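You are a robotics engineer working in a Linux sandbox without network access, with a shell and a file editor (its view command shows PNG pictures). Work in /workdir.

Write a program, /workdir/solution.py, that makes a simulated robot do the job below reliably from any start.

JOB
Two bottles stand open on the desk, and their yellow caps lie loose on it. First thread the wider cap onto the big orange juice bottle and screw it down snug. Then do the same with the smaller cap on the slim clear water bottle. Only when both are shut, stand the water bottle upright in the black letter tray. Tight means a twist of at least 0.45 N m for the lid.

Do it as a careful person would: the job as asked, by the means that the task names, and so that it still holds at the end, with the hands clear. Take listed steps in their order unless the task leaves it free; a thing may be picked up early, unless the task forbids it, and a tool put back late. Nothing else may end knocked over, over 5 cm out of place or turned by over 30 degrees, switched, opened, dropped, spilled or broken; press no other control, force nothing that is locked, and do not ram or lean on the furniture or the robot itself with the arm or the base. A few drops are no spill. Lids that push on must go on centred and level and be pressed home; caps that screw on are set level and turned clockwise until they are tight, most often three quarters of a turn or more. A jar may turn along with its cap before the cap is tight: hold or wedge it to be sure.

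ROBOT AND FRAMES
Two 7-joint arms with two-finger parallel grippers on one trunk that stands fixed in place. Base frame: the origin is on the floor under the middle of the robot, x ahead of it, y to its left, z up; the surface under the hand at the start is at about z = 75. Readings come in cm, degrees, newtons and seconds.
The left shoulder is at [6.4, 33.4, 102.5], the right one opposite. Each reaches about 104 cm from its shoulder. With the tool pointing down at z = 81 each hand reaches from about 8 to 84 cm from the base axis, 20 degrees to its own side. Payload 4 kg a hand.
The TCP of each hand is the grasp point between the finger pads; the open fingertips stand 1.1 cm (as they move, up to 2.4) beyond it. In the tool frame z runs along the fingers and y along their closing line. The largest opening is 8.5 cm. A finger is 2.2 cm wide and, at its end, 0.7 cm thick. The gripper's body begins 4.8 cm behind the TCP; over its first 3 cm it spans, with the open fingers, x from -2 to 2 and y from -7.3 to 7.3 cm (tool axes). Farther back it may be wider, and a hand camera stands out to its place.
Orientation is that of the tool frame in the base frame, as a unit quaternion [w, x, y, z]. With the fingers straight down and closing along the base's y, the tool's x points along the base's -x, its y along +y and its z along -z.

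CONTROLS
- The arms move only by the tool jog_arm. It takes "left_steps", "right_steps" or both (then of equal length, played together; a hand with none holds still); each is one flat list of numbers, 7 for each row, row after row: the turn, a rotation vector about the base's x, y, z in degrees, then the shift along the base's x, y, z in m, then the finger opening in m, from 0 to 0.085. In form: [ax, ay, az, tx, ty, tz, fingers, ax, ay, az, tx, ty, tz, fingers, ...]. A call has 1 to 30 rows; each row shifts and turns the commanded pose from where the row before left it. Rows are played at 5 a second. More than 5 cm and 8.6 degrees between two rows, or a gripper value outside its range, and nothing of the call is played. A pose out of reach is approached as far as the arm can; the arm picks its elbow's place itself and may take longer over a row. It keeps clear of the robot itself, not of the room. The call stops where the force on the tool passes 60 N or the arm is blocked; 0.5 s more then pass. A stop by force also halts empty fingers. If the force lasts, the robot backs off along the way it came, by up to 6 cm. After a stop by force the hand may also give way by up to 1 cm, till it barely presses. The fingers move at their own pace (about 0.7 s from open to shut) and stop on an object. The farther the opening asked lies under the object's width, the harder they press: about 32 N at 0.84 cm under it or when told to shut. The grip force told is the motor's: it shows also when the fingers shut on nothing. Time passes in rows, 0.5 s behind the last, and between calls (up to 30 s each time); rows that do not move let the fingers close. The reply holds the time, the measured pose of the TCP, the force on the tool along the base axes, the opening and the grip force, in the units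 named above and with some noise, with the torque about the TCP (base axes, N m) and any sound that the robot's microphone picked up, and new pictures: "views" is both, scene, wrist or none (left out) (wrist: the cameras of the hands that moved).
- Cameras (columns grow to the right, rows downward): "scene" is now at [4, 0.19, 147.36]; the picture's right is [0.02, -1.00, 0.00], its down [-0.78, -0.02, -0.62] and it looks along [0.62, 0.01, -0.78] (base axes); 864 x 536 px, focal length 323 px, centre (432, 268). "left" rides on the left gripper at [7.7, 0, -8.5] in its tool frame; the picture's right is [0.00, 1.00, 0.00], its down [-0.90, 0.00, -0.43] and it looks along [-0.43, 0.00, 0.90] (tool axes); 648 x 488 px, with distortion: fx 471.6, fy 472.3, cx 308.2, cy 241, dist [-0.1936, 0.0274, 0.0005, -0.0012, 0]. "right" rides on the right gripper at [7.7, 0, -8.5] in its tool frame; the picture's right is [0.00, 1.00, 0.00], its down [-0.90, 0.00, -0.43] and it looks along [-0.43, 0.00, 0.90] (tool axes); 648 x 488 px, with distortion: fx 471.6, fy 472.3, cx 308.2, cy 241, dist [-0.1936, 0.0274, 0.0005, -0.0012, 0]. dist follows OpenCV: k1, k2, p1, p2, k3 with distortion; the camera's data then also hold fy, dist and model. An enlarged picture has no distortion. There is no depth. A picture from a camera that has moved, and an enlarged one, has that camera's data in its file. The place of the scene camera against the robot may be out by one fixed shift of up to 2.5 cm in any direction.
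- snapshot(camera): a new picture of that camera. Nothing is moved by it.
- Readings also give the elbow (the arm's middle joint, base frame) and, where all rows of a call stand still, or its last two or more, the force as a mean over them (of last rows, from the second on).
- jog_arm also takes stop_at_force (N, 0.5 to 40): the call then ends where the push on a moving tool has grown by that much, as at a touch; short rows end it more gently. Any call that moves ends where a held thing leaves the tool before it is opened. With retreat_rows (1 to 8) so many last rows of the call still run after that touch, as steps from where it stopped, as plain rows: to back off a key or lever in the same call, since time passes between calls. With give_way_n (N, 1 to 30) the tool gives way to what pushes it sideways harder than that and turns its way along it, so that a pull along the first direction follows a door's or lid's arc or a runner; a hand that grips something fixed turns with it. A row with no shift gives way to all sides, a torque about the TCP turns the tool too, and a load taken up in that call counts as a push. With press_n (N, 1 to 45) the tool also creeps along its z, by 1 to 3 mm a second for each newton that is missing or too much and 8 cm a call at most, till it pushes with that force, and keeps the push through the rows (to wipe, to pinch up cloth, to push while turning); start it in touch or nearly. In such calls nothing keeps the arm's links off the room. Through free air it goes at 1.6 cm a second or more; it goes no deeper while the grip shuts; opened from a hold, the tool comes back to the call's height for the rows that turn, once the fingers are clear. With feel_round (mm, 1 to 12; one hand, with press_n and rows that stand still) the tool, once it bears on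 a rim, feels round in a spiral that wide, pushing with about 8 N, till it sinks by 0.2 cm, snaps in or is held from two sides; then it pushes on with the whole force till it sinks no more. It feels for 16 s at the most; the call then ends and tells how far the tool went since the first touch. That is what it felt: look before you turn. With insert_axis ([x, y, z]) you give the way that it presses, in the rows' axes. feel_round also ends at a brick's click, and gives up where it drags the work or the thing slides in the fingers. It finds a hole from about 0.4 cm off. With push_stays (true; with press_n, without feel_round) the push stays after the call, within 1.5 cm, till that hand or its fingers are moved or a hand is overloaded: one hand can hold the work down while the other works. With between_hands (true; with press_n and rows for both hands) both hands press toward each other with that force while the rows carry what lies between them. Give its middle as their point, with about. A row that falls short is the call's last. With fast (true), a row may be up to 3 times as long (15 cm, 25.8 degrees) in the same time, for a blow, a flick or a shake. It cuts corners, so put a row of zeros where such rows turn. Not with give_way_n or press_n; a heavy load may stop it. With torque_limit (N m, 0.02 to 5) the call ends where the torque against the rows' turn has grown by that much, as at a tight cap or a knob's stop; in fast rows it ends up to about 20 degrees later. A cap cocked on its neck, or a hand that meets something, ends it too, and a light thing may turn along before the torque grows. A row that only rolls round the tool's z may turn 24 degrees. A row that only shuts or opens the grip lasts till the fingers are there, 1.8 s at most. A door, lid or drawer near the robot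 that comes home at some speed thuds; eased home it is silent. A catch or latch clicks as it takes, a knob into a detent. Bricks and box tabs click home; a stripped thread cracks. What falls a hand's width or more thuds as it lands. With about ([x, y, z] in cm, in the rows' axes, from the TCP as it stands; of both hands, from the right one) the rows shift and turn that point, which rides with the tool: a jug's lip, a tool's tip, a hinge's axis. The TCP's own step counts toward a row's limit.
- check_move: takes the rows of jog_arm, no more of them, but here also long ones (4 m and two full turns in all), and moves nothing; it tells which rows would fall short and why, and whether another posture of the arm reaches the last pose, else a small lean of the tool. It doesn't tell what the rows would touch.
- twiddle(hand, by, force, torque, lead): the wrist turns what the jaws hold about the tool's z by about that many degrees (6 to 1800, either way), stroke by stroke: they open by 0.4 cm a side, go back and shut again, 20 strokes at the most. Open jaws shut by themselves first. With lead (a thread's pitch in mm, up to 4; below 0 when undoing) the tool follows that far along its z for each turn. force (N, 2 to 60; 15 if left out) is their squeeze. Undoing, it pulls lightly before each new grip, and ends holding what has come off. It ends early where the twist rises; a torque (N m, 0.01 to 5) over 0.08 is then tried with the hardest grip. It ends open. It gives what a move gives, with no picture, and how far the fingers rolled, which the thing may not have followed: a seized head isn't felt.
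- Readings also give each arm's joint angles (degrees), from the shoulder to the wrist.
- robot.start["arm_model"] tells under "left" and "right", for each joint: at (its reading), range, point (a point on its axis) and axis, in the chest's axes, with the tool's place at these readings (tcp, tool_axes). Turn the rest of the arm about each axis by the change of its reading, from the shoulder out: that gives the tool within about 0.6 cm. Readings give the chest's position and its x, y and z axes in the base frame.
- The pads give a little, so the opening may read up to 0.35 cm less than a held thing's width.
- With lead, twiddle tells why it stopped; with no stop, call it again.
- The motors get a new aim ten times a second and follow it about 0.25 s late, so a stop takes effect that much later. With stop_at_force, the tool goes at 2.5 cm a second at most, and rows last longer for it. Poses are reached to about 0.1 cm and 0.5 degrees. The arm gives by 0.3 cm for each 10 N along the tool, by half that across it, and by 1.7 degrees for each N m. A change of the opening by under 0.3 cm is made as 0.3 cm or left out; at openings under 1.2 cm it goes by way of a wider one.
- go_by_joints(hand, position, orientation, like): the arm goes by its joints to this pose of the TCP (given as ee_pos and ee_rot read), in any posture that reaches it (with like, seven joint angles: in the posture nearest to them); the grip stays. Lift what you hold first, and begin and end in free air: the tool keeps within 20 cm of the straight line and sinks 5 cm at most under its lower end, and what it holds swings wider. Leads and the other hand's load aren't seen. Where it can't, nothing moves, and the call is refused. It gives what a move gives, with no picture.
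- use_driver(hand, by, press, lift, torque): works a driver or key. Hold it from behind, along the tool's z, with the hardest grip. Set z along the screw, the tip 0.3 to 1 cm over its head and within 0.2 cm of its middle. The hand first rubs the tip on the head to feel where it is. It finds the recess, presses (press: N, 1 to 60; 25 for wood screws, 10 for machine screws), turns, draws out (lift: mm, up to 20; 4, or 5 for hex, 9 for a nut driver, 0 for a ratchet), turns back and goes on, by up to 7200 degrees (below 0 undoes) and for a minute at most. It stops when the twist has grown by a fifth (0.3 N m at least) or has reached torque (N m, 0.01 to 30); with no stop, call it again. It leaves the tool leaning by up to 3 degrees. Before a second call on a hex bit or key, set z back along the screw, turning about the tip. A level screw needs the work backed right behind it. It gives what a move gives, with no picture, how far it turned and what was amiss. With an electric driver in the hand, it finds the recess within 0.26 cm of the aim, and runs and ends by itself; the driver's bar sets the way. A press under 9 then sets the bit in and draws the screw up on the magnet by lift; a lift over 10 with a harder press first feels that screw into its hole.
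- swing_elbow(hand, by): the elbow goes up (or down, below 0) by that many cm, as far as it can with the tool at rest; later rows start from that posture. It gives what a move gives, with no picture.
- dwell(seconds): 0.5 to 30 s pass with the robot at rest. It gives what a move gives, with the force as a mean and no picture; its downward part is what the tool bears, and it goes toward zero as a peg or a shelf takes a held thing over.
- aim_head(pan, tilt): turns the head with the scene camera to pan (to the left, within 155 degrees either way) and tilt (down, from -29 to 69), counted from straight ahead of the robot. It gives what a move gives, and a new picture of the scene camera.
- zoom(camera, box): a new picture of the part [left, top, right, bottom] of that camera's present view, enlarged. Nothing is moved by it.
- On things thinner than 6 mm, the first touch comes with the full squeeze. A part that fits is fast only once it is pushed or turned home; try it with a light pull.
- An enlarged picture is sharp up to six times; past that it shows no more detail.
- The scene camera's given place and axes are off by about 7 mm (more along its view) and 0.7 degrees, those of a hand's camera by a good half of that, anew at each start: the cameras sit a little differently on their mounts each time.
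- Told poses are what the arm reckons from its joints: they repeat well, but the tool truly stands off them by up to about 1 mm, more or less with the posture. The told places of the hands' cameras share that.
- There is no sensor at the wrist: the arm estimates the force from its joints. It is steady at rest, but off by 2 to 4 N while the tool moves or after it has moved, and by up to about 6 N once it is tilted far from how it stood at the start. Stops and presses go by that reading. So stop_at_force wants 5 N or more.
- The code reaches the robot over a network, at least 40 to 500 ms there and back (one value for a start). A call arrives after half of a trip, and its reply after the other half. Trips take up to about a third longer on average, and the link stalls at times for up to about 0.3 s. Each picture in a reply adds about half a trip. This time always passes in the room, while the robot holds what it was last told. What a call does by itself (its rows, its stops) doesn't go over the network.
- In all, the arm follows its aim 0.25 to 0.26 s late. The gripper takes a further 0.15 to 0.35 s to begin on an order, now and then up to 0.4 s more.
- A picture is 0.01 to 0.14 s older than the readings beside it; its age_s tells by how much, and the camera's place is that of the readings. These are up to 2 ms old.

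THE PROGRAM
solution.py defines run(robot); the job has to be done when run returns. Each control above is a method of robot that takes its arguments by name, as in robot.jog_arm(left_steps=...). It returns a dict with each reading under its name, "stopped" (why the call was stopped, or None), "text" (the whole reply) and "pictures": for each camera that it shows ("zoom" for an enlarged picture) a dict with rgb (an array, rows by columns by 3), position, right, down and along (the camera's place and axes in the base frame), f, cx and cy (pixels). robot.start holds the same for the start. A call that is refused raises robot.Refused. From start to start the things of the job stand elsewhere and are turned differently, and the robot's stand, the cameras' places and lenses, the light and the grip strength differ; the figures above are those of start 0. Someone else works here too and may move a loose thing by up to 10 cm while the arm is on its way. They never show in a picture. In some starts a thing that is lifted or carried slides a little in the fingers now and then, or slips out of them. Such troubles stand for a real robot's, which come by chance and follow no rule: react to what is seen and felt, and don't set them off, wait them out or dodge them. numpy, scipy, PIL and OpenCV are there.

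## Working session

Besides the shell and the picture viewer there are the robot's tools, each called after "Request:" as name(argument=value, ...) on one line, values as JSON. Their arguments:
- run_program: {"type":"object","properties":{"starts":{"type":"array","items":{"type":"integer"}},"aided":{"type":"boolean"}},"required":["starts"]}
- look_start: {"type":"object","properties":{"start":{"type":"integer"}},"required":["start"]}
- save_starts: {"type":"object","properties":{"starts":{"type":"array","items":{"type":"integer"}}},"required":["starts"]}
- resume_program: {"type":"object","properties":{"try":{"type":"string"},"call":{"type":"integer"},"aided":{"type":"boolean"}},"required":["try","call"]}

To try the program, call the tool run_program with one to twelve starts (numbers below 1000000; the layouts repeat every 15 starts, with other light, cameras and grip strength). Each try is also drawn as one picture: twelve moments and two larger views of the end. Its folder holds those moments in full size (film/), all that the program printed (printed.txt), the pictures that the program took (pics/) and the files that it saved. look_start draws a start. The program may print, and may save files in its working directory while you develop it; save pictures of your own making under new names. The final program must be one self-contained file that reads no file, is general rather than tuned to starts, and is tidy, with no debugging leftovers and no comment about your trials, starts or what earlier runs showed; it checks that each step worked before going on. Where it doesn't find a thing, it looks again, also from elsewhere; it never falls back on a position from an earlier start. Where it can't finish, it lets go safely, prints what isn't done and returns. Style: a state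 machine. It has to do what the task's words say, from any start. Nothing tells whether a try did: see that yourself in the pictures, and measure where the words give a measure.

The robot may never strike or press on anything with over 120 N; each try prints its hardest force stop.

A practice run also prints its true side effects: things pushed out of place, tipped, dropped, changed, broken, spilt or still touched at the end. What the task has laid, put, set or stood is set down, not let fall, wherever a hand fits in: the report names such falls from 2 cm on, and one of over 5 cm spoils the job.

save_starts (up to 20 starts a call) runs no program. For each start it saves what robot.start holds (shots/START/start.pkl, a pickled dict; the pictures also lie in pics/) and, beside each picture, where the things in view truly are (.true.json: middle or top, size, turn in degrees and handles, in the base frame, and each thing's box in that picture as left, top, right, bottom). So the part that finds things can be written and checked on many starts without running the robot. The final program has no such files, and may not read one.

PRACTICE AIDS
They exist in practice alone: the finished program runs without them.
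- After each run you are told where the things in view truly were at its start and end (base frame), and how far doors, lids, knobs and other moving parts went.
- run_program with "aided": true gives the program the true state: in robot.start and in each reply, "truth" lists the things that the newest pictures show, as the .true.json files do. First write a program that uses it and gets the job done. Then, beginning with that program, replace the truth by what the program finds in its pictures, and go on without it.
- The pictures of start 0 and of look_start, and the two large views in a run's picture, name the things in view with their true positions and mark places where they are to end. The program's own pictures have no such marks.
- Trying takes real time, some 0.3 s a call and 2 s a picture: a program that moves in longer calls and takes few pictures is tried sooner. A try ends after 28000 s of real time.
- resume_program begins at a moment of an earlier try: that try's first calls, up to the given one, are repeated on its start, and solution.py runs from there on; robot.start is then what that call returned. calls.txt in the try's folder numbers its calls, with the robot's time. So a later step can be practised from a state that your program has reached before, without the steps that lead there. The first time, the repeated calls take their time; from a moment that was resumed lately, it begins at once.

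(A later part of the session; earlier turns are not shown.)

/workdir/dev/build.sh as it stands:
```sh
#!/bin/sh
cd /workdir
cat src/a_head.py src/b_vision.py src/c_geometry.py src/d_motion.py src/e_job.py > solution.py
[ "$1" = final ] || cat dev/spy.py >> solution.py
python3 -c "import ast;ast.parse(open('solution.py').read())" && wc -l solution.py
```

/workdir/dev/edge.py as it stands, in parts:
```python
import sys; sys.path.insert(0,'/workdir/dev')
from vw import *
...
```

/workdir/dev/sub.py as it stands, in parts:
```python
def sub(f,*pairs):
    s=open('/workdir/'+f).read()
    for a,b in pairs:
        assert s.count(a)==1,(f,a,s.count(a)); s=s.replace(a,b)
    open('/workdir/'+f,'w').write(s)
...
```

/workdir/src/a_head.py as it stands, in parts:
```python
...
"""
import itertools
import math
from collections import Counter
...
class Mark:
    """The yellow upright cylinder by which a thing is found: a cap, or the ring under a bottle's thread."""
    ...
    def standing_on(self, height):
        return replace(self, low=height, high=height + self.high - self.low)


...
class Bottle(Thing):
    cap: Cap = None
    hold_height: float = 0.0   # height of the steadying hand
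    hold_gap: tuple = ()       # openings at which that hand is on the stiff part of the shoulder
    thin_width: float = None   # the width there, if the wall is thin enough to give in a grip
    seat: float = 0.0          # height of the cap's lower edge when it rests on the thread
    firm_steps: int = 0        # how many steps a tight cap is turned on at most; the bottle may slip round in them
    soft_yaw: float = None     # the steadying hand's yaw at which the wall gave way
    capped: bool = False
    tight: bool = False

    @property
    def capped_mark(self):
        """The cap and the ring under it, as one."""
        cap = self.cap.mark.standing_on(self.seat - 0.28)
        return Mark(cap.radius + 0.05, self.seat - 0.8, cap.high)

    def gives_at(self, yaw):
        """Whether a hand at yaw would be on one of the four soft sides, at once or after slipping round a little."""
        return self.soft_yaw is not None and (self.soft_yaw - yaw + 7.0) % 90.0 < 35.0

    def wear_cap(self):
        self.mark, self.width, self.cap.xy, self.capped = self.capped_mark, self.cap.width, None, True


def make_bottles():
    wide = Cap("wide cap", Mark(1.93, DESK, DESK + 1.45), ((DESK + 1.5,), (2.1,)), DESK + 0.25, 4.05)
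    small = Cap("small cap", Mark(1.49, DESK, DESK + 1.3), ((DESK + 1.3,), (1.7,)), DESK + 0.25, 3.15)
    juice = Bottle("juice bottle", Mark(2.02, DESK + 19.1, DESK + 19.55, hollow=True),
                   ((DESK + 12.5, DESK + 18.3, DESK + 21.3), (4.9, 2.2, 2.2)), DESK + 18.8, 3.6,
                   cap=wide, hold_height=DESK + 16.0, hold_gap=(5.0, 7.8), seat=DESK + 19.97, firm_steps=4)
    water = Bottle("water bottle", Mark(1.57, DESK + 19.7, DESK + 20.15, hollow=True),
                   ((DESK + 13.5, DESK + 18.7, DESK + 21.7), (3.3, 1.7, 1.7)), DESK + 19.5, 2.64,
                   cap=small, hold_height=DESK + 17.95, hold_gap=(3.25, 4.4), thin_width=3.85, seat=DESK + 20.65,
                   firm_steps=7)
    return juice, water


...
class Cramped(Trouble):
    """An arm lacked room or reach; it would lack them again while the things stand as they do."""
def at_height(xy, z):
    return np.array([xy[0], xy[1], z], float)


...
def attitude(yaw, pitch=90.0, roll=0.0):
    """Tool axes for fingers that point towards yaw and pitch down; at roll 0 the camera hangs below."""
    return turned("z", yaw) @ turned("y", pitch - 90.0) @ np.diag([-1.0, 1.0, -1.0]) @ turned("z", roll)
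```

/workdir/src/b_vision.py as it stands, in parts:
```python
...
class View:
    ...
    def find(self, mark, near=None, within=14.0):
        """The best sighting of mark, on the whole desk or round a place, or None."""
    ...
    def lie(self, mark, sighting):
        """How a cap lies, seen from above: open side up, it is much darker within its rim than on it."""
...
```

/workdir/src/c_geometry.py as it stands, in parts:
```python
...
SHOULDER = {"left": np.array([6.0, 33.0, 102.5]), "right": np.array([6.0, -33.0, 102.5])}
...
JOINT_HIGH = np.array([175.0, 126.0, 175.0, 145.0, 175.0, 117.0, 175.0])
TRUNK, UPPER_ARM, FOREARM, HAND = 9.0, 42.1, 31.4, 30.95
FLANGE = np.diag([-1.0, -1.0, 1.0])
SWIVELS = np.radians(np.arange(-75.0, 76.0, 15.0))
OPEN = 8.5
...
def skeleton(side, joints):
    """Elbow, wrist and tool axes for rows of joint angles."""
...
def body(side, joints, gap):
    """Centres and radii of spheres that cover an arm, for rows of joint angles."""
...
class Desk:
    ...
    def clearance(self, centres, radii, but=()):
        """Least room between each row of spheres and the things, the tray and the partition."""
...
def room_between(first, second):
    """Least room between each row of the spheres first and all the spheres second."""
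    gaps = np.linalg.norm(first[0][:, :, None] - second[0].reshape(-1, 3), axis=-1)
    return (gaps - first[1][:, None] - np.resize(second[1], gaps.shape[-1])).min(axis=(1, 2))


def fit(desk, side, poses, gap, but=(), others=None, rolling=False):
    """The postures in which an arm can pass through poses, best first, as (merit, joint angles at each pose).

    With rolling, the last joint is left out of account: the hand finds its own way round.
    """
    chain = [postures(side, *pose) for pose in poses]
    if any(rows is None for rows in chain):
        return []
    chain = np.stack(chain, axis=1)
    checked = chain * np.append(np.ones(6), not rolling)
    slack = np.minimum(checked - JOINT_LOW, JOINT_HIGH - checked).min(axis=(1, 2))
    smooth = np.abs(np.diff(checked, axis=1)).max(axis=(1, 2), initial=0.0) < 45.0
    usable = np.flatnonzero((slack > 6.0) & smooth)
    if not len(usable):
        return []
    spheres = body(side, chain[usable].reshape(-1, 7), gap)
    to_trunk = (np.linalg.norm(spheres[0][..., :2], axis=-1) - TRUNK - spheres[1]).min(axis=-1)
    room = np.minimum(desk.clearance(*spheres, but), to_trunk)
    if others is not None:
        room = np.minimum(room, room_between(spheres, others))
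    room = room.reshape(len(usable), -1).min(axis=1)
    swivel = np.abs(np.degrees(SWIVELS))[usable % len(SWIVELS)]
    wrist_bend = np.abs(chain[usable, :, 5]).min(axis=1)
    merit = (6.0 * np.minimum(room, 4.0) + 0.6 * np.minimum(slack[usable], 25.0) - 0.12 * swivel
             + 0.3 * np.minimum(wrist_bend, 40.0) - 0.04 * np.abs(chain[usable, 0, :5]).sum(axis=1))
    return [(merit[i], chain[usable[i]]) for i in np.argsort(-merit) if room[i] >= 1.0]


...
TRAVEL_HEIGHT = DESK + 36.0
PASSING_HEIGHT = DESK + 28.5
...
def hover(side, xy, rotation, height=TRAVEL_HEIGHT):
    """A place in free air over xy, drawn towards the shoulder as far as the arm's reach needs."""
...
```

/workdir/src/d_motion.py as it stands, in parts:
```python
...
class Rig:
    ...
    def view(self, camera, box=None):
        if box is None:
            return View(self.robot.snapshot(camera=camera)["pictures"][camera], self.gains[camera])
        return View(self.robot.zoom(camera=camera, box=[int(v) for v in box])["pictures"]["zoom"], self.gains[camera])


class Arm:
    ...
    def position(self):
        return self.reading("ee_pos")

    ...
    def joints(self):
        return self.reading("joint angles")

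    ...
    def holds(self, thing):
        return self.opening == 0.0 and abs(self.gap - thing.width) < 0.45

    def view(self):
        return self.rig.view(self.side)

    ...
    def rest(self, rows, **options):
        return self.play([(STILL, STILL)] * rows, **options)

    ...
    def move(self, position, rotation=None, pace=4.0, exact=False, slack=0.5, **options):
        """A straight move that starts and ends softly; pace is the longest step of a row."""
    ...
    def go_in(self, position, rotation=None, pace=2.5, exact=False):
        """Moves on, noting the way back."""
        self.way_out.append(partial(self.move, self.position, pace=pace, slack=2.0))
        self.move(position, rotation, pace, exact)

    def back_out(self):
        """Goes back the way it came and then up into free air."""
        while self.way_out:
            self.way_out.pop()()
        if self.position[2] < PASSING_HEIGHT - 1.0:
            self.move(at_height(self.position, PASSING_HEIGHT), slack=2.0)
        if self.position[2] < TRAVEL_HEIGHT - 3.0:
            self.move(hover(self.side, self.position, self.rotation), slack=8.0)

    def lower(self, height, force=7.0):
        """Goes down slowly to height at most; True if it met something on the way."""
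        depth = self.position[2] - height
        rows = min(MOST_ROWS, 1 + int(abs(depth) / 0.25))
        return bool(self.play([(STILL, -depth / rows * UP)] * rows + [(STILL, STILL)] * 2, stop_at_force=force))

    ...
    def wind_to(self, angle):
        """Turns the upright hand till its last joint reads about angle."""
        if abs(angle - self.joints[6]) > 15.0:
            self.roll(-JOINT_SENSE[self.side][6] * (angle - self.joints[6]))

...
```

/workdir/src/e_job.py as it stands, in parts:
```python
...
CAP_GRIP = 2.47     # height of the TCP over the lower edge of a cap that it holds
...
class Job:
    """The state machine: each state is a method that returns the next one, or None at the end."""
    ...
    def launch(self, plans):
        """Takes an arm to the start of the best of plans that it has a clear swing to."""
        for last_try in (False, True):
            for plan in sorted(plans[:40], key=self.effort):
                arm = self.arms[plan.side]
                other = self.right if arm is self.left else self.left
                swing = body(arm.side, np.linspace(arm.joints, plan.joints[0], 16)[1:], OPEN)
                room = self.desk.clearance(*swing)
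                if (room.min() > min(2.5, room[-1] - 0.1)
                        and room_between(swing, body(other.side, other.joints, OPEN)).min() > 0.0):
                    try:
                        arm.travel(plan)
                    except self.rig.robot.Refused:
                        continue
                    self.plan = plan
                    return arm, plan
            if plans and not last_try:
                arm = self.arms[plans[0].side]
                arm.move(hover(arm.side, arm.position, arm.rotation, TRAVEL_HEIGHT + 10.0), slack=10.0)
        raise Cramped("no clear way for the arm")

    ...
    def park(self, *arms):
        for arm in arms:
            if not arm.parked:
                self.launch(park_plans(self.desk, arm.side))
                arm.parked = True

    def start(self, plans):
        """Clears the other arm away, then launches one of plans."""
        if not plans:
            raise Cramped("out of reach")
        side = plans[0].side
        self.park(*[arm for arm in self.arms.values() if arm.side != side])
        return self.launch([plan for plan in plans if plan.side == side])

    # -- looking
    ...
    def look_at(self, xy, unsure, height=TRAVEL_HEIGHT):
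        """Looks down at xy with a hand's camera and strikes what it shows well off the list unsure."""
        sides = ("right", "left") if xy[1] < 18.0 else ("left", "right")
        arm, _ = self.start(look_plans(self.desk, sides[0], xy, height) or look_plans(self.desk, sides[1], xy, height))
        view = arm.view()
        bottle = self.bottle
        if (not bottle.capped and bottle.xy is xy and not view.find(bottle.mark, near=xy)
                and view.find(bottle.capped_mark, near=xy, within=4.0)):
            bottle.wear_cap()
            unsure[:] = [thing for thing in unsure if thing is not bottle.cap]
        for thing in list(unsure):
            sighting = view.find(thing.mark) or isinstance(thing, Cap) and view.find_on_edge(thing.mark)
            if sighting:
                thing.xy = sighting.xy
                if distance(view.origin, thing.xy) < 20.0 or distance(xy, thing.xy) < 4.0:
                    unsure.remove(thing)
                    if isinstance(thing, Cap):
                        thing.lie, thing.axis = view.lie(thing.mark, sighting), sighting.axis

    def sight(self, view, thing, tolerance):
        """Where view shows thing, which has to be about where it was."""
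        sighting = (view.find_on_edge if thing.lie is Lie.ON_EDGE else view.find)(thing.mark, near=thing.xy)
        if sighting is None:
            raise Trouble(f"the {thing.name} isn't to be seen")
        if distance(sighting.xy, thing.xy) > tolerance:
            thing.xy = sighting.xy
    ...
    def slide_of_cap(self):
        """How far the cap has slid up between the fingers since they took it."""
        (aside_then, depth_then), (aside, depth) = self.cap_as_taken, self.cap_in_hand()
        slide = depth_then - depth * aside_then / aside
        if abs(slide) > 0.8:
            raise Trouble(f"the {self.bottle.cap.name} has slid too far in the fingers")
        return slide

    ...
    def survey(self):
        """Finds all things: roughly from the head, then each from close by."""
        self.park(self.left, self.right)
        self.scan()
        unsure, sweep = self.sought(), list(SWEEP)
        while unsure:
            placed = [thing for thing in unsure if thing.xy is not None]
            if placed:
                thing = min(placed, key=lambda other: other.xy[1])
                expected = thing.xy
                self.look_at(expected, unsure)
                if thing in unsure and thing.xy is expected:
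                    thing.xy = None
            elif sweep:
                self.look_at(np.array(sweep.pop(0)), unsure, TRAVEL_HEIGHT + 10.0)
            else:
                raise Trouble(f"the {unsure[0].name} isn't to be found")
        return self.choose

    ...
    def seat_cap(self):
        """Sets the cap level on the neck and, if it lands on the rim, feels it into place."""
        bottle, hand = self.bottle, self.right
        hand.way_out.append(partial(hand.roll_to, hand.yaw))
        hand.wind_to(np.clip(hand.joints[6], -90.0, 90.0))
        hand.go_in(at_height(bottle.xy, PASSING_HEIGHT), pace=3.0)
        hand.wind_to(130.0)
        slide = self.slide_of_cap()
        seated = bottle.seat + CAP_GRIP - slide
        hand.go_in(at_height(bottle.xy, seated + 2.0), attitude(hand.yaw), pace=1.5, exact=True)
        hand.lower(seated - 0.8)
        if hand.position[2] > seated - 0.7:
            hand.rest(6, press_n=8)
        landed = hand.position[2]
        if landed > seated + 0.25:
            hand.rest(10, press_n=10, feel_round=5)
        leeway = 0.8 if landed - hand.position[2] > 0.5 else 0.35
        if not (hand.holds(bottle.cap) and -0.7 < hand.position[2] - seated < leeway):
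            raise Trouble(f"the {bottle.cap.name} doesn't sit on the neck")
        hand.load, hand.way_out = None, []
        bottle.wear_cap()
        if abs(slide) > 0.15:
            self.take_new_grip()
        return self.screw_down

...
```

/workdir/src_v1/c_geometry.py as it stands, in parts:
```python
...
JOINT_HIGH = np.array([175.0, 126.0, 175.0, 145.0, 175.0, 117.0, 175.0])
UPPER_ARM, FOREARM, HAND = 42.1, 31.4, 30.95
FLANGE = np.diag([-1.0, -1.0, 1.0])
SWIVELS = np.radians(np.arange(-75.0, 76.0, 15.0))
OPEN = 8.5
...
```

```bash
cd /workdir && cat > dev/x_feel.py <<'EOF'


def seat_cap(self):
    bottle, hand = self.bottle, self.right
    hand.way_out.append(partial(hand.roll_to, hand.yaw))
    hand.wind_to(np.clip(hand.joints[6], -90.0, 90.0))
    hand.go_in(at_height(bottle.xy, PASSING_HEIGHT), pace=3.0)
    hand.wind_to(130.0)
    slide = self.slide_of_cap()
    seated = bottle.seat + CAP_GRIP - slide

    def probe(tag):
        try:
            print("PROBE", tag, round(slide, 2), round(self.slide_of_cap(), 2), round(hand.position[2] - seated, 2))
        except Trouble as t:
            print("PROBE", tag, t)
    hand.go_in(at_height(bottle.xy, seated + 2.0), attitude(hand.yaw), pace=1.5, exact=True)
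    probe("over")
    hand.lower(seated - 0.8)
    if hand.position[2] > seated - 0.7:
        hand.rest(6, press_n=8)
    probe("landed")
    landed = hand.position[2]
    hand.rest(10, press_n=10, feel_round=5)
    probe("felt")
    hand.load, hand.way_out = None, []
    bottle.wear_cap()
    return self.screw_down


Job.seat_cap = seat_cap
Job.stow = lambda self: None
EOF
cat dev/bx.sh; dev/bx.sh dev/x_feel.py
```

```text
#!/bin/sh
cd /workdir
cat src/a_head.py src/b_vision.py src/c_geometry.py src/d_motion.py src/e_job.py $1 dev/spy.py > solution.py
```

Request:
run_program(starts=[412,413,414,415,416,417], aided=true)

```text
start 412: the program ran to its end; ended at 468 s after 226 calls; force stops 0; side effects: none; picture: runs/045_start412/film.png
truly, at the start (base frame, cm): orange juice bottle middle [49.5, 1.5, 85.4], turned -151.0 degrees; water bottle middle [60.6, 4.3, 85.6], turned -81.0 degrees; letter tray top [56.3, 35.5, 75.4], turned 157.0 degrees; lid middle [37.0, -29.0, 75.7], turned 90.0 degrees; lid middle [35.0, -5.0, 75.6], turned 90.0 degrees; letter tray middle [56.3, 35.5, 78.2], turned 157.0 degrees
truly, at the end (base frame, cm): orange juice bottle middle [49.6, 1.5, 85.4], turned -153.0 degrees; water bottle middle [59.7, -12.0, 85.6], turned -98.0 degrees; letter tray top [56.3, 35.5, 75.4], turned 157.0 degrees; lid middle [59.7, -12.0, 96.0], turned -110.0 degrees; lid middle [49.6, 1.5, 95.4], turned -36.0 degrees
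[0 s] survey
[26 s] choose [49.7  1.4] [61.   4.3] [ 37.2 -29.2] [35.3 -5.1]
[26 s] steady
[77 s] fetch_cap
[111 s] seat_cap
PROBE over -0.03 -0.02 1.97
PROBE landed -0.03 -0.0 0.83
SLIDE -0.27
PROBE felt -0.03 -0.27 -0.02
[130 s] screw_down
[137 s] tighten
[198 s] screw_down
[204 s] tighten
The wide cap is on the juice bottle, tightened with 0.72 N m.
[224 s] let_go
[245 s] choose [49.7  1.6] [61.   4.3] [35.3 -5.1]
[245 s] bring_near
[284 s] choose [49.7  1.6] [ 60. -12.] [35.3 -5.1]
[284 s] steady
[333 s] fetch_cap
[364 s] seat_cap
PROBE over -0.02 -0.01 2.0
SLIDE -0.51
PROBE landed -0.02 -0.51 0.66
SLIDE -0.24
PROBE felt -0.02 -0.24 -0.01
[383 s] screw_down
[417 s] tighten
The small cap is on the water bottle, tightened with 0.70 N m.
[446 s] let_go
[468 s] choose [49.7  1.6] [ 59.6 -12. ]
[468 s] stow

start 413: the program ran to its end; ended at 353 s after 166 calls; force stops 0; side effects: none; picture: runs/045_start413/film.png
truly, at the start (base frame, cm): orange juice bottle middle [63.0, -27.2, 85.4], turned -12.0 degrees; water bottle middle [45.9, 6.2, 85.6], turned 167.0 degrees; letter tray top [49.1, 37.5, 75.4], turned 89.0 degrees; lid middle [40.0, -10.0, 75.6], turned 90.0 degrees; letter tray middle [49.1, 37.5, 78.2], turned 89.0 degrees
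truly, at the end (base frame, cm): orange juice bottle middle [63.3, -27.1, 85.4], turned -6.0 degrees; water bottle middle [45.9, 6.2, 85.6], turned 162.0 degrees; letter tray top [49.1, 37.5, 75.4], turned 89.0 degrees; lid middle [45.9, 6.2, 96.0], turned -47.0 degrees; letter tray middle [49.1, 37.5, 78.2], turned 89.0 degrees; lid middle [63.3, -27.1, 95.4], turned -37.0 degrees
[0 s] survey
[28 s] choose [ 62.8 -27.6] [46.   5.6] [ 41.8 -34.3] [ 40.  -10.5]
[28 s] steady
[73 s] fetch_cap
[105 s] seat_cap
PROBE over 0.03 0.02 1.99
PROBE landed 0.03 0.01 0.9
SLIDE -0.22
PROBE felt 0.03 -0.22 0.03
[124 s] screw_down
[138 s] tighten
The wide cap is on the juice bottle, tightened with 0.66 N m.
[160 s] let_go
[182 s] choose [ 63.4 -27.5] [46.   5.6] [ 40.  -10.5]
[182 s] steady
[234 s] fetch_cap
[266 s] seat_cap
PROBE over 0.03 0.02 1.98
PROBE landed 0.03 0.06 0.7
SLIDE -0.25
PROBE felt 0.03 -0.25 0.04
[285 s] screw_down
[299 s] tighten
The small cap is on the water bottle, tightened with 0.64 N m.
[332 s] let_go
[352 s] choose [ 63.4 -27.5] [46.1  6.1]
[352 s] stow

start 414: the program ran to its end; ended at 443 s after 227 calls; force stops 0; side effects: none; picture: runs/045_start414/film.png
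truly, at the start (base frame, cm): orange juice bottle middle [72.7, -30.8, 85.4], turned 157.0 degrees; water bottle middle [68.7, 9.7, 85.6], turned -116.0 degrees; letter tray top [61.4, 36.3, 75.4], turned 78.0 degrees; lid middle [45.0, -5.0, 75.6], turned 90.0 degrees; letter tray middle [61.4, 36.3, 78.2], turned 78.0 degrees
truly, at the end (base frame, cm): orange juice bottle middle [72.7, -30.7, 85.4], turned 159.0 degrees; water bottle middle [54.0, 2.9, 85.6], turned -127.0 degrees; letter tray top [61.4, 36.3, 75.4], turned 78.0 degrees; lid middle [72.7, -30.7, 95.4], turned 119.0 degrees; lid middle [54.0, 2.9, 96.0], turned 176.0 degrees
[0 s] survey
[25 s] choose [ 72.7 -30.6] [68.5  9.8] [ 46.9 -28.8] [44.8 -5. ]
[25 s] bring_near
[54 s] choose [ 66. -33.] [68.5  9.8] [ 46.9 -28.8] [44.8 -5. ]
[54 s] steady
[92 s] fetch_cap
[122 s] seat_cap
PROBE over 0.04 0.05 2.06
PROBE landed 0.04 0.04 0.82
SLIDE -0.18
PROBE felt 0.04 -0.18 -0.0
[138 s] screw_down
[150 s] tighten
The wide cap is on the juice bottle, tightened with 0.71 N m.
[171 s] let_go
[190 s] choose [ 66.3 -33.5] [68.5  9.8] [44.8 -5. ]
[190 s] bring_near
[231 s] choose [ 66.3 -33.5] [54.  3.] [44.8 -5. ]
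[231 s] steady
[288 s] fetch_cap
[316 s] seat_cap
PROBE over -0.04 -0.04 2.05
SLIDE -0.45
PROBE landed -0.04 -0.45 0.64
SLIDE -0.26
PROBE felt -0.04 -0.26 -0.01
[330 s] screw_down
[342 s] tighten
The small cap is on the water bottle, tightened with 0.62 N m.
[388 s] let_go
[408 s] choose [ 66.3 -33.5] [54.2  2.6]
[408 s] put_back
[444 s] choose [ 72.7 -30.6] [54.2  2.6]
[444 s] stow

start 415: the program ran to its end; ended at 465 s after 194 calls; force stops 0; side effects: none; picture: runs/045_start415/film.png
truly, at the start (base frame, cm): orange juice bottle middle [42.8, -6.7, 85.4], turned 164.0 degrees; water bottle middle [30.4, 7.7, 85.6], turned -71.0 degrees; letter tray top [38.2, 39.5, 75.4], turned 55.0 degrees; lid middle [37.0, -29.0, 75.7], turned 90.0 degrees; lid middle [35.0, -5.0, 75.6], turned 90.0 degrees; letter tray middle [38.2, 39.5, 78.2], turned 55.0 degrees
truly, at the end (base frame, cm): orange juice bottle middle [42.6, -6.7, 85.4], turned 162.0 degrees; water bottle middle [30.1, 7.9, 85.6], turned -80.0 degrees; letter tray top [38.2, 39.5, 75.4], turned 55.0 degrees; lid middle [30.1, 7.9, 96.0], turned -19.0 degrees; lid middle [42.6, -6.7, 95.4], turned 24.0 degrees; letter tray middle [38.2, 39.5, 78.2], turned 55.0 degrees
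[0 s] survey
[26 s] choose [42.2 -6.6] [29.8  7.6] [ 36.5 -28.7] [34.3 -5. ]
[26 s] steady
[79 s] fetch_cap
[112 s] seat_cap
SLIDE 0.12
SLIDE 0.12
PROBE over 0.12 0.12 1.98
SLIDE 0.18
PROBE landed 0.12 0.18 0.88
PROBE felt 0.12 -0.09 0.01
[132 s] screw_down
[147 s] tighten
The wide cap is on the juice bottle, tightened with 0.72 N m.
[173 s] let_go
[193 s] choose [42.6 -6.8] [29.8  7.6] [34.3 -5. ]
[193 s] lay_out_cap
[255 s] choose [42.6 -6.8] [29.8  7.6] [ 36. -21.]
[255 s] steady
[322 s] fetch_cap
[357 s] seat_cap
PROBE over 0.01 0.03 1.99
SLIDE -0.21
PROBE landed 0.01 -0.21 0.72
SLIDE -0.24
PROBE felt 0.01 -0.24 0.1
[381 s] screw_down
[394 s] tighten
The small cap is on the water bottle, tightened with 0.61 N m.
[444 s] let_go
[465 s] choose [42.6 -6.8] [30.1  7.5]
[465 s] stow

start 416: the program ran to its end; ended at 419 s after 183 calls; force stops 0; side effects: none; picture: runs/045_start416/film.png
truly, at the start (base frame, cm): orange juice bottle middle [46.0, -35.1, 85.4], turned 122.0 degrees; water bottle middle [47.6, -2.7, 85.6], turned -16.0 degrees; letter tray top [48.4, 38.0, 75.4], turned 87.0 degrees; lid middle [37.0, -34.0, 75.7], turned 90.0 degrees; lid middle [35.0, -10.0, 75.6], turned 90.0 degrees
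truly, at the end (base frame, cm): orange juice bottle middle [46.0, -35.2, 85.4], turned 110.0 degrees; water bottle middle [47.7, -2.7, 85.6], turned -27.0 degrees; letter tray top [48.4, 38.0, 75.4], turned 87.0 degrees; lid middle [47.7, -2.7, 96.0], turned -110.0 degrees; lid middle [46.0, -35.2, 95.4], turned -73.0 degrees; letter tray middle [48.4, 38.0, 78.2], turned 87.0 degrees
[0 s] survey
[21 s] choose [ 45.4 -35. ] [47.2 -3. ] [ 36.2 -34. ] [ 34.6 -10.5]
[21 s] lay_out_cap
[78 s] choose [ 45.4 -35. ] [47.2 -3. ] [ 54. -18.] [ 34.6 -10.5]
[78 s] steady
[132 s] fetch_cap
[161 s] seat_cap
PROBE over -0.01 -0.02 2.03
SLIDE -0.27
PROBE landed -0.01 -0.27 -0.02
SLIDE -0.28
PROBE felt -0.01 -0.28 0.02
[191 s] screw_down
[204 s] tighten
The wide cap is on the juice bottle, tightened with 0.60 N m.
[225 s] let_go
[244 s] choose [ 46.1 -35.2] [47.2 -3. ] [ 34.6 -10.5]
[244 s] steady
[300 s] fetch_cap
[330 s] seat_cap
SLIDE 0.12
PROBE over 0.06 0.12 2.03
SLIDE -0.19
PROBE landed 0.06 -0.19 0.01
SLIDE -0.2
PROBE felt 0.06 -0.2 0.02
[358 s] screw_down
[370 s] tighten
The small cap is on the water bottle, tightened with 0.73 N m.
[400 s] let_go
[419 s] choose [ 46.1 -35.2] [47.7 -2.7]
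[419 s] stow

start 417: the program ran to its end; ended at 522 s after 244 calls; force stops 0; side effects: none; picture: runs/045_start417/film.png
truly, at the start (base frame, cm): orange juice bottle middle [50.4, -30.6, 85.4], turned 134.0 degrees; water bottle middle [60.5, -5.6, 85.6], turned -144.0 degrees; letter tray top [59.3, 26.4, 75.4], turned 129.0 degrees; lid middle [37.0, -34.0, 75.7], turned 90.0 degrees; lid middle [35.0, -10.0, 75.6], turned 90.0 degrees
truly, at the end (base frame, cm): orange juice bottle middle [50.9, -30.8, 85.4], turned 135.0 degrees; water bottle middle [60.8, -5.7, 85.6], turned -172.0 degrees; letter tray top [59.3, 26.4, 75.4], turned 129.0 degrees; lid middle [60.8, -5.7, 96.0], turned -91.0 degrees; lid middle [50.9, -30.8, 95.4], turned 60.0 degrees; letter tray middle [59.3, 26.4, 78.2], turned 129.0 degrees
[0 s] survey
[24 s] choose [ 50.5 -30.9] [60.8 -5.9] [ 37.  -34.3] [ 35.2 -10.3]
[24 s] steady
[73 s] fetch_cap
[108 s] seat_cap
SLIDE -0.11
SLIDE -0.13
PROBE over -0.11 -0.13 1.98
SLIDE -0.12
PROBE landed -0.11 -0.12 0.78
SLIDE -0.33
PROBE felt -0.11 -0.33 -0.07
[129 s] screw_down
[157 s] tighten
The wide cap is on the juice bottle, tightened with 0.74 N m.
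[178 s] let_go
[201 s] choose [ 50.8 -30.9] [60.8 -5.9] [ 35.2 -10.3]
[201 s] steady
[254 s] let_go
[267 s] choose [ 50.8 -30.9] [60.6 -5.7] [ 35.2 -10.3]
[267 s] steady
[312 s] let_go
[324 s] choose [ 50.8 -30.9] [60.6 -5.7] [ 35.2 -10.3]
[324 s] steady
[375 s] fetch_cap
[406 s] seat_cap
PROBE over 0.04 0.04 2.0
PROBE landed 0.04 0.03 0.79
SLIDE -0.3
PROBE felt 0.04 -0.3 0.11
[428 s] screw_down
[441 s] tighten
The small cap is on the water bottle, tightened with 0.66 N m.
[502 s] let_go
[522 s] choose [ 50.8 -30.9] [60.8 -5.9]
[522 s] stow
```

```bash
cd /workdir; grep -B3 -A3 "feel_round" runs/045_start416/log.txt | cut -c1-420 | sed 's/(l [^)]*)//'; echo; sed -n '/seat_cap/,$p' runs/044_start410/log.txt | grep -n "falls short" | head -3
```

```text
#75 snapshot {'camera': 'right'}
>>> SLIDE -0.27
>>> PROBE landed -0.01 -0.27 -0.02
#76 jog_arm {'press_n': 10, 'feel_round': 5} t=191.2 right n=10 p=[46.43, -35.12, 97.47] g=4.03/41.4 F=[-10.0, -1.7, 8.9] Tz=0.07 q=[-49, 39, -77, 98, 39, 77, 90]  || the right tool went since the first touch: [0.35, 0.09, 0.04]
      truth #76 orang [46.3, -35.2, 85.4] yaw 116.0 tilt 1
      truth #76 lid4.1 [46.4, -35.2, 95.7] yaw -164.0 tilt 1
#77 snapshot {'camera': 'right'}
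--
#149 snapshot {'camera': 'right'}
>>> SLIDE -0.19
>>> PROBE landed 0.06 -0.19 0.01
#150 jog_arm {'press_n': 10, 'feel_round': 5} t=358.2 right n=10 p=[47.72, -2.84, 98.08] g=3.11/41.9 F=[-0.8, 1.2, 4.8] Tz=0.0 q=[4, 47, -68, 75, 43, 85, 106]  || the right tool went since the first touch: [0.12, -0.08, 0.01]
      truth #150 water [47.8, -2.8, 85.7] yaw -17.0 tilt 0
#151 snapshot {'camera': 'right'}
>>> SLIDE -0.2

349:>>> lay_out_cap: the left hand falls short of [ 38.2 -35.8 103.5]
353:>>> recover: the left hand falls short of [ 38.2 -35.7 103.5]
357:>>> recover: the left hand falls short of [ 38.2 -35.7 103.5]
```

```bash
cd /workdir && n=$(grep -n "falls short" runs/044_start410/log.txt | head -1 | cut -d: -f1); sed -n "$((n-34)),$((n+14))p" runs/044_start410/log.txt | cut -c1-460 | sed 's/([lr] [^)]*)//'
```

```text
#302 zoom {'camera': 'scene', 'box': [208, 166, 508, 352]}
#303 zoom {'camera': 'scene', 'box': [634, 163, 864, 306]}
#304 zoom {'camera': 'scene', 'box': [469, 114, 699, 256]}
#305 zoom {'camera': 'scene', 'box': [309, 71, 539, 214]}
#306 go_by_joints [16.0, 13.0, 0.0, 80.0, -0.0, 87.0, -142.0] t=700.9 right n=0 p=[45.49, -22.0, 111.01] g=8.5/0.1 F=[-2.0, -0.5, -2.7] Tz=0.0 q=[17, 13, 2, 79, 0, 88, -141] 
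#307 snapshot {'camera': 'right'}
#308 go_by_joints [36.0, 13.0, -0.0, 80.0, -0.0, 87.0, -142.0] t=703.3 right n=0 p=[38.89, -9.42, 110.98] g=8.5/0.0 F=[-2.7, 0.1, -0.8] Tz=-0.05 q=[35, 13, 0, 80, 0, 87, -142] 
#309 snapshot {'camera': 'right'}
#310 go_by_joints [35.0, 38.0, 0.0, 41.0, -0.0, 101.0, -143.0] t=706.5 right n=0 p=[52.67, -0.9, 111.03] g=8.5/0.1 F=[-0.9, 1.2, -1.7] Tz=-0.03 q=[35, 38, 2, 40, -1, 102, -142] 
#311 snapshot {'camera': 'right'}
>>> [706 s] choose [ 47.5 -18.7] [54.2  3.1] [40.1 -5.6]
>>> [706 s] lay_out_cap
#312 go_by_joints [17.0, 18.0, 88.0, 81.0, -18.0, 98.0, -157.0] t=718.1 right n=0 p=[29.97, -58.0, 115.96] g=8.5/0.1 F=[-1.9, 1.4, 0.2] Tz=-0.01 q=[23, 15, 92, 83, -16, 98, -158] 
#313 go_by_joints [6.0, 22.0, -79.0, 96.0, 57.0, 71.0, -79.0] t=726.4 left n=0 p=[39.23, -5.38, 111.02] g=8.5/0.0 F=[0.4, -1.8, -0.7] Tz=-0.02 q=[11, 21, -72, 94, 55, 68, -77] 
#314 jog_arm {} t=728.3 left n=3 p=[39.25, -5.36, 111.0] g=5.3/0.0 F=[0.5, -1.6, -0.6] Tz=-0.03 q=[11, 21, -72, 94, 55, 68, -77] 
#315 jog_arm {} t=730.1 left n=5 p=[39.2, -5.34, 103.53] g=5.3/0.0 F=[1.2, -2.1, 0.7] Tz=0.17 q=[15, 26, -68, 104, 64, 62, -89] 
#316 jog_arm {'stop_at_force': 15.0} t=738.8 left n=10 p=[39.24, -5.33, 84.73] g=5.3/0.1 F=[1.4, -1.6, 0.9] Tz=0.22 q=[29, 44, -50, 120, 97, 55, -126] 
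#317 snapshot {'camera': 'left'}
#318 jog_arm {'stop_at_force': 15.0} t=741.7 left n=4 p=[39.11, -4.71, 81.19] g=5.3/0.0 F=[0.5, -2.0, 2.4] Tz=0.3 q=[30, 48, -48, 122, 104, 56, -133] 
#319 snapshot {'camera': 'left'}
#320 jog_arm {'stop_at_force': 9.0} t=746.1 left n=16 p=[39.19, -4.72, 77.69] g=5.3/0.1 F=[0.6, -0.6, 1.7] Tz=0.12 q=[32, 54, -45, 122, 110, 58, -138] 
#321 jog_arm {} t=748.1 left n=3 p=[39.2, -4.72, 77.72] g=3.12/28.5 F=[1.0, -0.6, 1.8] Tz=0.11 q=[32, 54, -45, 122, 110, 58, -138] 
      truth #321 lid3.2 [40.4, -5.2, 75.7] yaw -117.0 tilt 180
#322 jog_arm {} t=750.2 left n=7 p=[39.03, -4.82, 80.36] g=3.12/29.1 F=[0.2, -2.2, -0.4] Tz=0.01 q=[31, 50, -47, 122, 105, 57, -134] 
      truth #322 lid3.2 [40.3, -5.3, 78.3] yaw -117.0 tilt 180
#323 jog_arm {} t=753.6 left n=13 p=[37.17, -17.06, 80.41] g=3.12/29.2 F=[0.8, -1.9, 0.3] Tz=0.08 q=[44, 56, -46, 101, 94, 61, -123] 
      truth #323 lid3.2 [38.4, -17.5, 78.3] yaw -117.0 tilt 180
#324 jog_arm {} t=758.0 left n=18 p=[38.18, -35.75, 80.49] g=3.12/29.0 F=[1.0, -0.7, 1.0] Tz=0.03 q=[60, 71, -46, 55, 85, 68, -95] 
      truth #324 lid3.2 [39.4, -36.2, 78.4] yaw -117.0 tilt 180
#325 jog_arm {'stop_at_force': 7.0} t=761.9 left n=18 p=[38.15, -35.8, 77.73] g=3.12/28.9 F=[1.3, -3.1, 1.9] Tz=0.24 q=[60, 74, -46, 55, 86, 66, -97]  || stopped in row 15 (left hand): the force on the tool changed by as much as was asked; the commanded pose now lies on the row's line, as far along as the tool got
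      truth #325 lid3.2 [39.4, -36.2, 75.7] yaw -117.0 tilt 180
#326 jog_arm {} t=763.8 left n=3 p=[38.15, -35.79, 77.73] g=5.3/0.1 F=[1.2, -2.8, 1.2] Tz=0.23 q=[60, 74, -46, 55, 86, 66, -97] 
#327 jog_arm {} t=765.8 left n=12 p=[38.17, -35.71, 93.99] g=5.3/0.1 F=[0.2, -1.6, -0.4] Tz=0.04 q=[61, 62, -50, 48, 78, 77, -83] 
#328 jog_arm {} t=766.8 left n=6 p=[38.18, -35.73, 93.97] g=5.3/0.1 F=[0.3, -1.9, -0.5] Tz=0.07 q=[61, 62, -50, 48, 78, 77, -83] 
>>> lay_out_cap: the left hand falls short of [ 38.2 -35.8 103.5]
>>> [767 s] recover
#329 jog_arm {} t=767.7 left n=6 p=[38.18, -35.73, 93.98] g=5.3/0.0 F=[0.1, -1.8, -0.5] Tz=0.07 q=[61, 62, -50, 48, 78, 77, -83] 
#330 jog_arm {} t=768.7 left n=6 p=[38.18, -35.73, 93.98] g=5.3/0.1 F=[0.3, -1.8, -0.3] Tz=0.06 q=[61, 62, -50, 48, 78, 77, -83] 
>>> recover: the left hand falls short of [ 38.2 -35.7 103.5]
>>> [769 s] recover
#331 jog_arm {} t=769.7 left n=6 p=[38.19, -35.73, 93.98] g=5.3/0.1 F=[0.2, -1.9, -0.4] Tz=0.06 q=[61, 62, -50, 48, 78, 77, -83] 
#332 jog_arm {} t=770.6 left n=6 p=[38.19, -35.73, 93.98] g=5.3/0.1 F=[0.1, -1.9, -0.5] Tz=0.06 q=[61, 62, -50, 48, 78, 77, -83] 
>>> recover: the left hand falls short of [ 38.2 -35.7 103.5]
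>>> [771 s] recover
#333 jog_arm {} t=771.6 left n=6 p=[38.18, -35.73, 93.98] g=5.3/0.1 F=[0.2, -2.0, -0.3] Tz=0.07 q=[61, 62, -50, 48, 78, 77, -83] 
#334 jog_arm {} t=772.6 left n=6 p=[38.18, -35.73, 93.98] g=5.3/0.0 F=[0.1, -1.8, -0.4] Tz=0.07 q=[61, 62, -50, 48, 78, 77, -83] 
>>> recover: the left hand falls short of [ 38.2 -35.7 103.5]
>>> [773 s] recover
#335 jog_arm {} t=773.6 left n=6 p=[38.19, -35.73, 93.98] g=5.3/0.1 F=[0.3, -1.8, -0.4] Tz=0.06 q=[61, 62, -50, 48, 78, 77, -83] 
```

```bash
cd /workdir && dev/build.sh && python3 - <<'EOF'
import numpy as np, solution as S
l=np.array([61, 62, -50, 48, 78, 77, -83.]); r=np.array([23, 15, 92, 83, -16, 98, -158.])
a=S.body('left',l,5.3); b=S.body('right',r,8.5)
print(S.room_between(a,b), S.skeleton('left',l)[:2], S.skeleton('right',r)[:2])
g=np.linalg.norm(a[0][0][:,None]-b[0][0][None],axis=-1)-a[1][:,None]-b[1][None]
i,j=np.unravel_index(g.argmin(),g.shape); print(i,j,a[0][0][i],b[0][0][j])
EOF
cat > dev/x_chk.py <<'EOF'


def _go(self):
    r = self.rig.robot.check_move(left_steps=[0,0,0,0,0,0.04,0.053]*2)
    print(r['text'])
    r = self.rig.robot.check_move(left_steps=[0,0,0,0,0.04,0.04,0.053]*3)
    print(r['text'])


Job.run = _go
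EOF
dev/bx.sh dev/x_chk.py; head -3 runs/044_start410/calls.txt; grep -n "766" runs/044_start410/calls.txt | cut -c1-150
```

```text
1449 solution.py
[-3.56244917] (array([[ 24.02138861,   0.48855433, 122.26475279]]), array([[ 20.79493907, -30.56185532, 118.88509546]])) (array([[ 16.03008028, -28.74248352, 143.16547729]]), array([[ 28.14476142, -57.43693371, 147.14329437]]))
21 26 [ 20.767767   -30.55210105 118.92591866] [ 10.51353613 -31.08411758 120.79946478]
1 4.8 s go_by_joints
2 9.6 s go_by_joints
3 9.9 s snapshot
328:328 766.8 s jog_arm
```

```bash
cd /workdir && python3 - <<'EOF'
import glob,re,collections
import numpy as np
G=collections.defaultdict(list); P=collections.Counter()
for f in sorted(glob.glob('runs/0[34]*/log.txt')):
    state=''; prev={}
    for l in open(f):
        if l.startswith('>>> ['): state=l.split()[3]
        m=re.match(r'#(\d+) jog_arm (.*?) t=(\S+) (right|left) n=(\d+) p=\[(.*?)\] g=(\S+)/(\S+)',l)
        if m:
            g=float(m[7]); F=float(m[8]); z=float(m[6].split(',')[2])
            if F>15 and prev.get(m[4],0)<5 and not (state=='steady'):
                G[(state,'hi' if z>85 else 'lo')].append(g)
            prev[m[4]]=F
        m=re.match(r'#\d+ go_by_joints \[.*?\] t=\S+ (right|left) n=0 p=\[(.*?)\].*q=\[(.*?)\]',l)
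        if m and abs(abs(float(m[2].split(',')[1]))-58)<0.3: P[(m[1],tuple(int(round(int(x)/20)*20) for x in m[3].split(',')))]+=1
for k,v in G.items():
    print(k,sorted(collections.Counter(np.round(np.array(v)*20)/20).items()).__repr__().replace('np.float64',''))
for k,v in P.most_common(): print(k,v)
EOF
```

```text
('turn_cap_over', 'lo') [((3.05), 4), ((3.1), 8), ((3.15), 7), ((3.9), 1), ((3.95), 2), ((4.0), 5), ((4.05), 12)]
('fetch_cap', 'lo') [((3.1), 40), ((3.15), 49), ((4.0), 18), ((4.05), 74)]
('seat_cap', 'hi') [((2.9), 1), ((3.1), 2), ((3.15), 5), ((4.0), 2), ((4.05), 2)]
('tighten', 'hi') [((2.5), 1), ((3.1), 49), ((3.15), 69), ((4.0), 20), ((4.05), 60)]
('stow', 'hi') [((3.05), 2), ((3.1), 45), ((3.15), 21)]
('bring_near', 'hi') [((2.55), 1), ((2.6), 31), ((2.65), 16), ((3.45), 1), ((3.5), 8), ((3.55), 2)]
('lay_out_cap', 'lo') [((3.1), 10), ((3.15), 9), ((4.0), 4), ((4.05), 17)]
('screw_down', 'hi') [((3.1), 4), ((3.15), 5), ((4.0), 6), ((4.05), 25)]
('', 'hi') [((0.0), 1), ((3.0), 1), ((3.05), 1), ((3.15), 2), ((3.2), 1), ((3.25), 2), ((3.3), 14), ((3.35), 5), ((3.4), 10), ((3.45), 9), ((3.5), 19), ((3.55), 18), ((3.6), 1), ((3.65), 16), ((3.7), 8), ((3.75), 4), ((3.8), 2), ((4.05), 2)]
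('put_back', 'hi') [((3.95), 1), ((4.0), 3), ((4.05), 6)]
('left', (20, 20, 100, 80, -20, 100, -160)) 281
('right', (-100, 20, -80, 80, 20, 100, 160)) 166
('right', (60, -20, 80, 80, 20, 100, 160)) 149
('left', (60, -20, 80, 80, 20, 100, 160)) 122
('right', (20, 20, 100, 80, -20, 100, -160)) 74
('left', (-100, 20, -80, 80, 20, 100, 160)) 25
('left', (20, 20, 100, 80, 160, -100, 20)) 15
('left', (20, 20, 80, 80, 160, -100, 20)) 8
('left', (-100, 20, -80, 80, -160, -100, -20)) 3
('left', (60, -20, 80, 80, -160, -100, -40)) 1
('left', (20, 0, 60, 80, 0, 100, -160)) 1
```

```bash
cd /workdir && cat > /tmp/e1.py <<'EOF'
import sys; sys.path.insert(0,'/workdir/dev')
from sub import sub
sub('src/a_head.py',
("import itertools\n", "import contextlib\nimport itertools\n"),
("""    capped: bool = False
    tight: bool = False

    @property
    def capped_mark(self):
        \"\"\"The cap and the ring under it, as one.\"\"\"
        cap = self.cap.mark.standing_on(self.seat - 0.28)
        return Mark(cap.radius + 0.05, self.seat - 0.8, cap.high)
""", """    capped: bool = False
    tight: bool = False

    def __post_init__(self):
        cap = self.cap.mark.standing_on(self.seat - 0.28)
        self.marks = {False: self.mark, True: Mark(cap.radius + 0.05, self.seat - 0.8, cap.high)}
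        self.widths = {False: self.width, True: self.cap.width}
"""),
("""    def wear_cap(self):
        self.mark, self.width, self.cap.xy, self.capped = self.capped_mark, self.cap.width, None, True
""", """    def set_capped(self, capped):
        \"\"\"Notes that the cap is now on the neck, where it shows as one with the ring, or that it has come off.\"\"\"
        self.mark, self.width = self.marks[capped], self.widths[capped]
        self.capped, self.tight, self.cap.xy = capped, False, None
"""),
("DESK + 18.8, 3.6,", "DESK + 18.8, 3.55,"))
sub('src/c_geometry.py',
("TRUNK, UPPER_ARM, FOREARM, HAND = 9.0, 42.1, 31.4, 30.95\n",
 "UPPER_ARM, FOREARM, HAND = 42.1, 31.4, 30.95\nTRUNK_RADIUS, SHOULDER_RADIUS = 9.0, 15.0\n"),
("""def fit(desk,""", """def room_to_robot(side, centres, radii):
    \"\"\"Least room between each row of spheres and the trunk, or the other shoulder with its upper arm raised.\"\"\"
    to_trunk = np.linalg.norm(centres[..., :2], axis=-1) - TRUNK_RADIUS
    to_shoulder = np.linalg.norm(centres[..., :2] - SHOULDER[side][:2] * [1.0, -1.0], axis=-1) - SHOULDER_RADIUS
    return (np.minimum(to_trunk, to_shoulder) - radii).min(axis=-1)


def fit(desk,"""),
("""    to_trunk = (np.linalg.norm(spheres[0][..., :2], axis=-1) - TRUNK - spheres[1]).min(axis=-1)
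    room = np.minimum(desk.clearance(*spheres, but), to_trunk)
""", """    room = np.minimum(desk.clearance(*spheres, but), room_to_robot(side, *spheres))
"""))
sub('src/d_motion.py',
("abs(self.gap - thing.width) < 0.45", "abs(self.gap - thing.width) < 0.27"),
("""        \"\"\"Goes back the way it came and then up into free air.\"\"\"
        while self.way_out:
            self.way_out.pop()()
        if self.position[2] < PASSING_HEIGHT - 1.0:
            self.move(at_height(self.position, PASSING_HEIGHT), slack=2.0)
        if self.position[2] < TRAVEL_HEIGHT - 3.0:
            self.move(hover(self.side, self.position, self.rotation), slack=8.0)
""", """        \"\"\"Goes back the way it came and then up into free air, as far as it can.\"\"\"
        while self.way_out:
            self.way_out.pop()()
        if self.position[2] < PASSING_HEIGHT - 1.0:
            self.move(at_height(self.position, PASSING_HEIGHT), slack=math.inf)
        if PASSING_HEIGHT - 2.0 < self.position[2] < TRAVEL_HEIGHT - 3.0:
            self.move(hover(self.side, self.position, self.rotation), slack=math.inf)
"""))
sub('src/e_job.py',
("""                swing = body(arm.side, np.linspace(arm.joints, plan.joints[0], 16)[1:], OPEN)
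                room = self.desk.clearance(*swing)
                if (room.min() > min(2.5, room[-1] - 0.1)
                        and room_between(swing, body(other.side, other.joints, OPEN)).min() > 0.0):
""", """                swing = body(arm.side, np.linspace(arm.joints, plan.joints[0], 16), OPEN)
                room, apart = self.desk.clearance(*swing), room_between(swing, body(other.side, other.joints, OPEN))
                if room[1:].min() > min(2.5, room[-1] - 0.1) and apart[1:].min() > min(0.0, apart[0]):
"""),
("""        \"\"\"Clears the other arm away, then launches one of plans.\"\"\"
        if not plans:
            raise Cramped("out of reach")
        side = plans[0].side
        self.park(*[arm for arm in self.arms.values() if arm.side != side])
        return self.launch([plan for plan in plans if plan.side == side])
""", """        \"\"\"Launches one of plans with the other arm cleared away; the arm with the best plan is tried first.\"\"\"
        for side in dict.fromkeys(plan.side for plan in plans):
            self.park(*[arm for arm in self.arms.values() if arm.side != side])
            with contextlib.suppress(Cramped):
                return self.launch([plan for plan in plans if plan.side == side])
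        raise Cramped("no arm can get there")
"""),
("""        bottle = self.bottle
        if (not bottle.capped and bottle.xy is xy and not view.find(bottle.mark, near=xy)
                and view.find(bottle.capped_mark, near=xy, within=4.0)):
            bottle.wear_cap()
            unsure[:] = [thing for thing in unsure if thing is not bottle.cap]
""", ""),
("""                        thing.lie, thing.axis = view.lie(thing.mark, sighting), sighting.axis
""", """                        thing.lie, thing.axis = view.lie(thing.mark, sighting), sighting.axis
        return view

    def has_changed(self, view, bottle):
        \"\"\"Whether view shows bottle with its cap on where it was taken to be off, or the other way round.\"\"\"
        return (not view.find(bottle.mark, near=bottle.xy)
                and view.find(bottle.marks[not bottle.capped], near=bottle.xy) is not None)
"""),
("""                self.look_at(expected, unsure)
                if thing in unsure and thing.xy is expected:
                    thing.xy = None
""", """                view = self.look_at(expected, unsure)
                if thing in unsure and thing.xy is expected:
                    if isinstance(thing, Bottle) and self.has_changed(view, thing):
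                        thing.set_capped(not thing.capped)
                        return self.survey
                    thing.xy = None
"""),
("""        slide = self.slide_of_cap()
        seated = bottle.seat + CAP_GRIP - slide
        hand.go_in(at_height(bottle.xy, seated + 2.0), attitude(hand.yaw), pace=1.5, exact=True)
        hand.lower(seated - 0.8)
""", """        over_neck = bottle.seat + CAP_GRIP + 2.0 - self.slide_of_cap()
        hand.go_in(at_height(bottle.xy, over_neck), attitude(hand.yaw), pace=1.5, exact=True)
        slide = self.slide_of_cap()
        seated = bottle.seat + CAP_GRIP - slide
        hand.lower(seated - 0.8)
"""),
("if landed > seated + 0.25:", "if landed > seated + 0.25 or landed > seated - 0.35 and slide > 0.2:"),
("""        bottle.wear_cap()
        if abs(slide) > 0.15:
""", """        bottle.set_capped(True)
        if abs(hand.position[2] - bottle.seat - CAP_GRIP) > 0.2:
"""))
EOF
python3 /tmp/e1.py && grep -n "wear_cap\|capped_mark\|TRUNK" src/*.py dev/*.py | head; dev/build.sh
```

```text
src/c_geometry.py:8:TRUNK_RADIUS, SHOULDER_RADIUS = 9.0, 15.0
src/c_geometry.py:129:    to_trunk = np.linalg.norm(centres[..., :2], axis=-1) - TRUNK_RADIUS
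dev/reg.py:10:        if bp is not None and bp[2]<86.3: out.append((b.name+(' capped' if on else ''),b.capped_mark if on else b.mark,bp[:2]))
dev/t.py:5:   ('runs/021_start4/pics/438_left.png',W.capped_mark,(57.1,20.3)),('runs/017_start11/pics/138_right.png',W.cap.mark,(35,-10))):
dev/tp.py:31:        b.wear_cap()
dev/x_capped.py:4:    job.juice.wear_cap(); job.juice.tight = True; job.bottle = job.water
dev/x_feel.py:27:    bottle.wear_cap()
1462 solution.py
```

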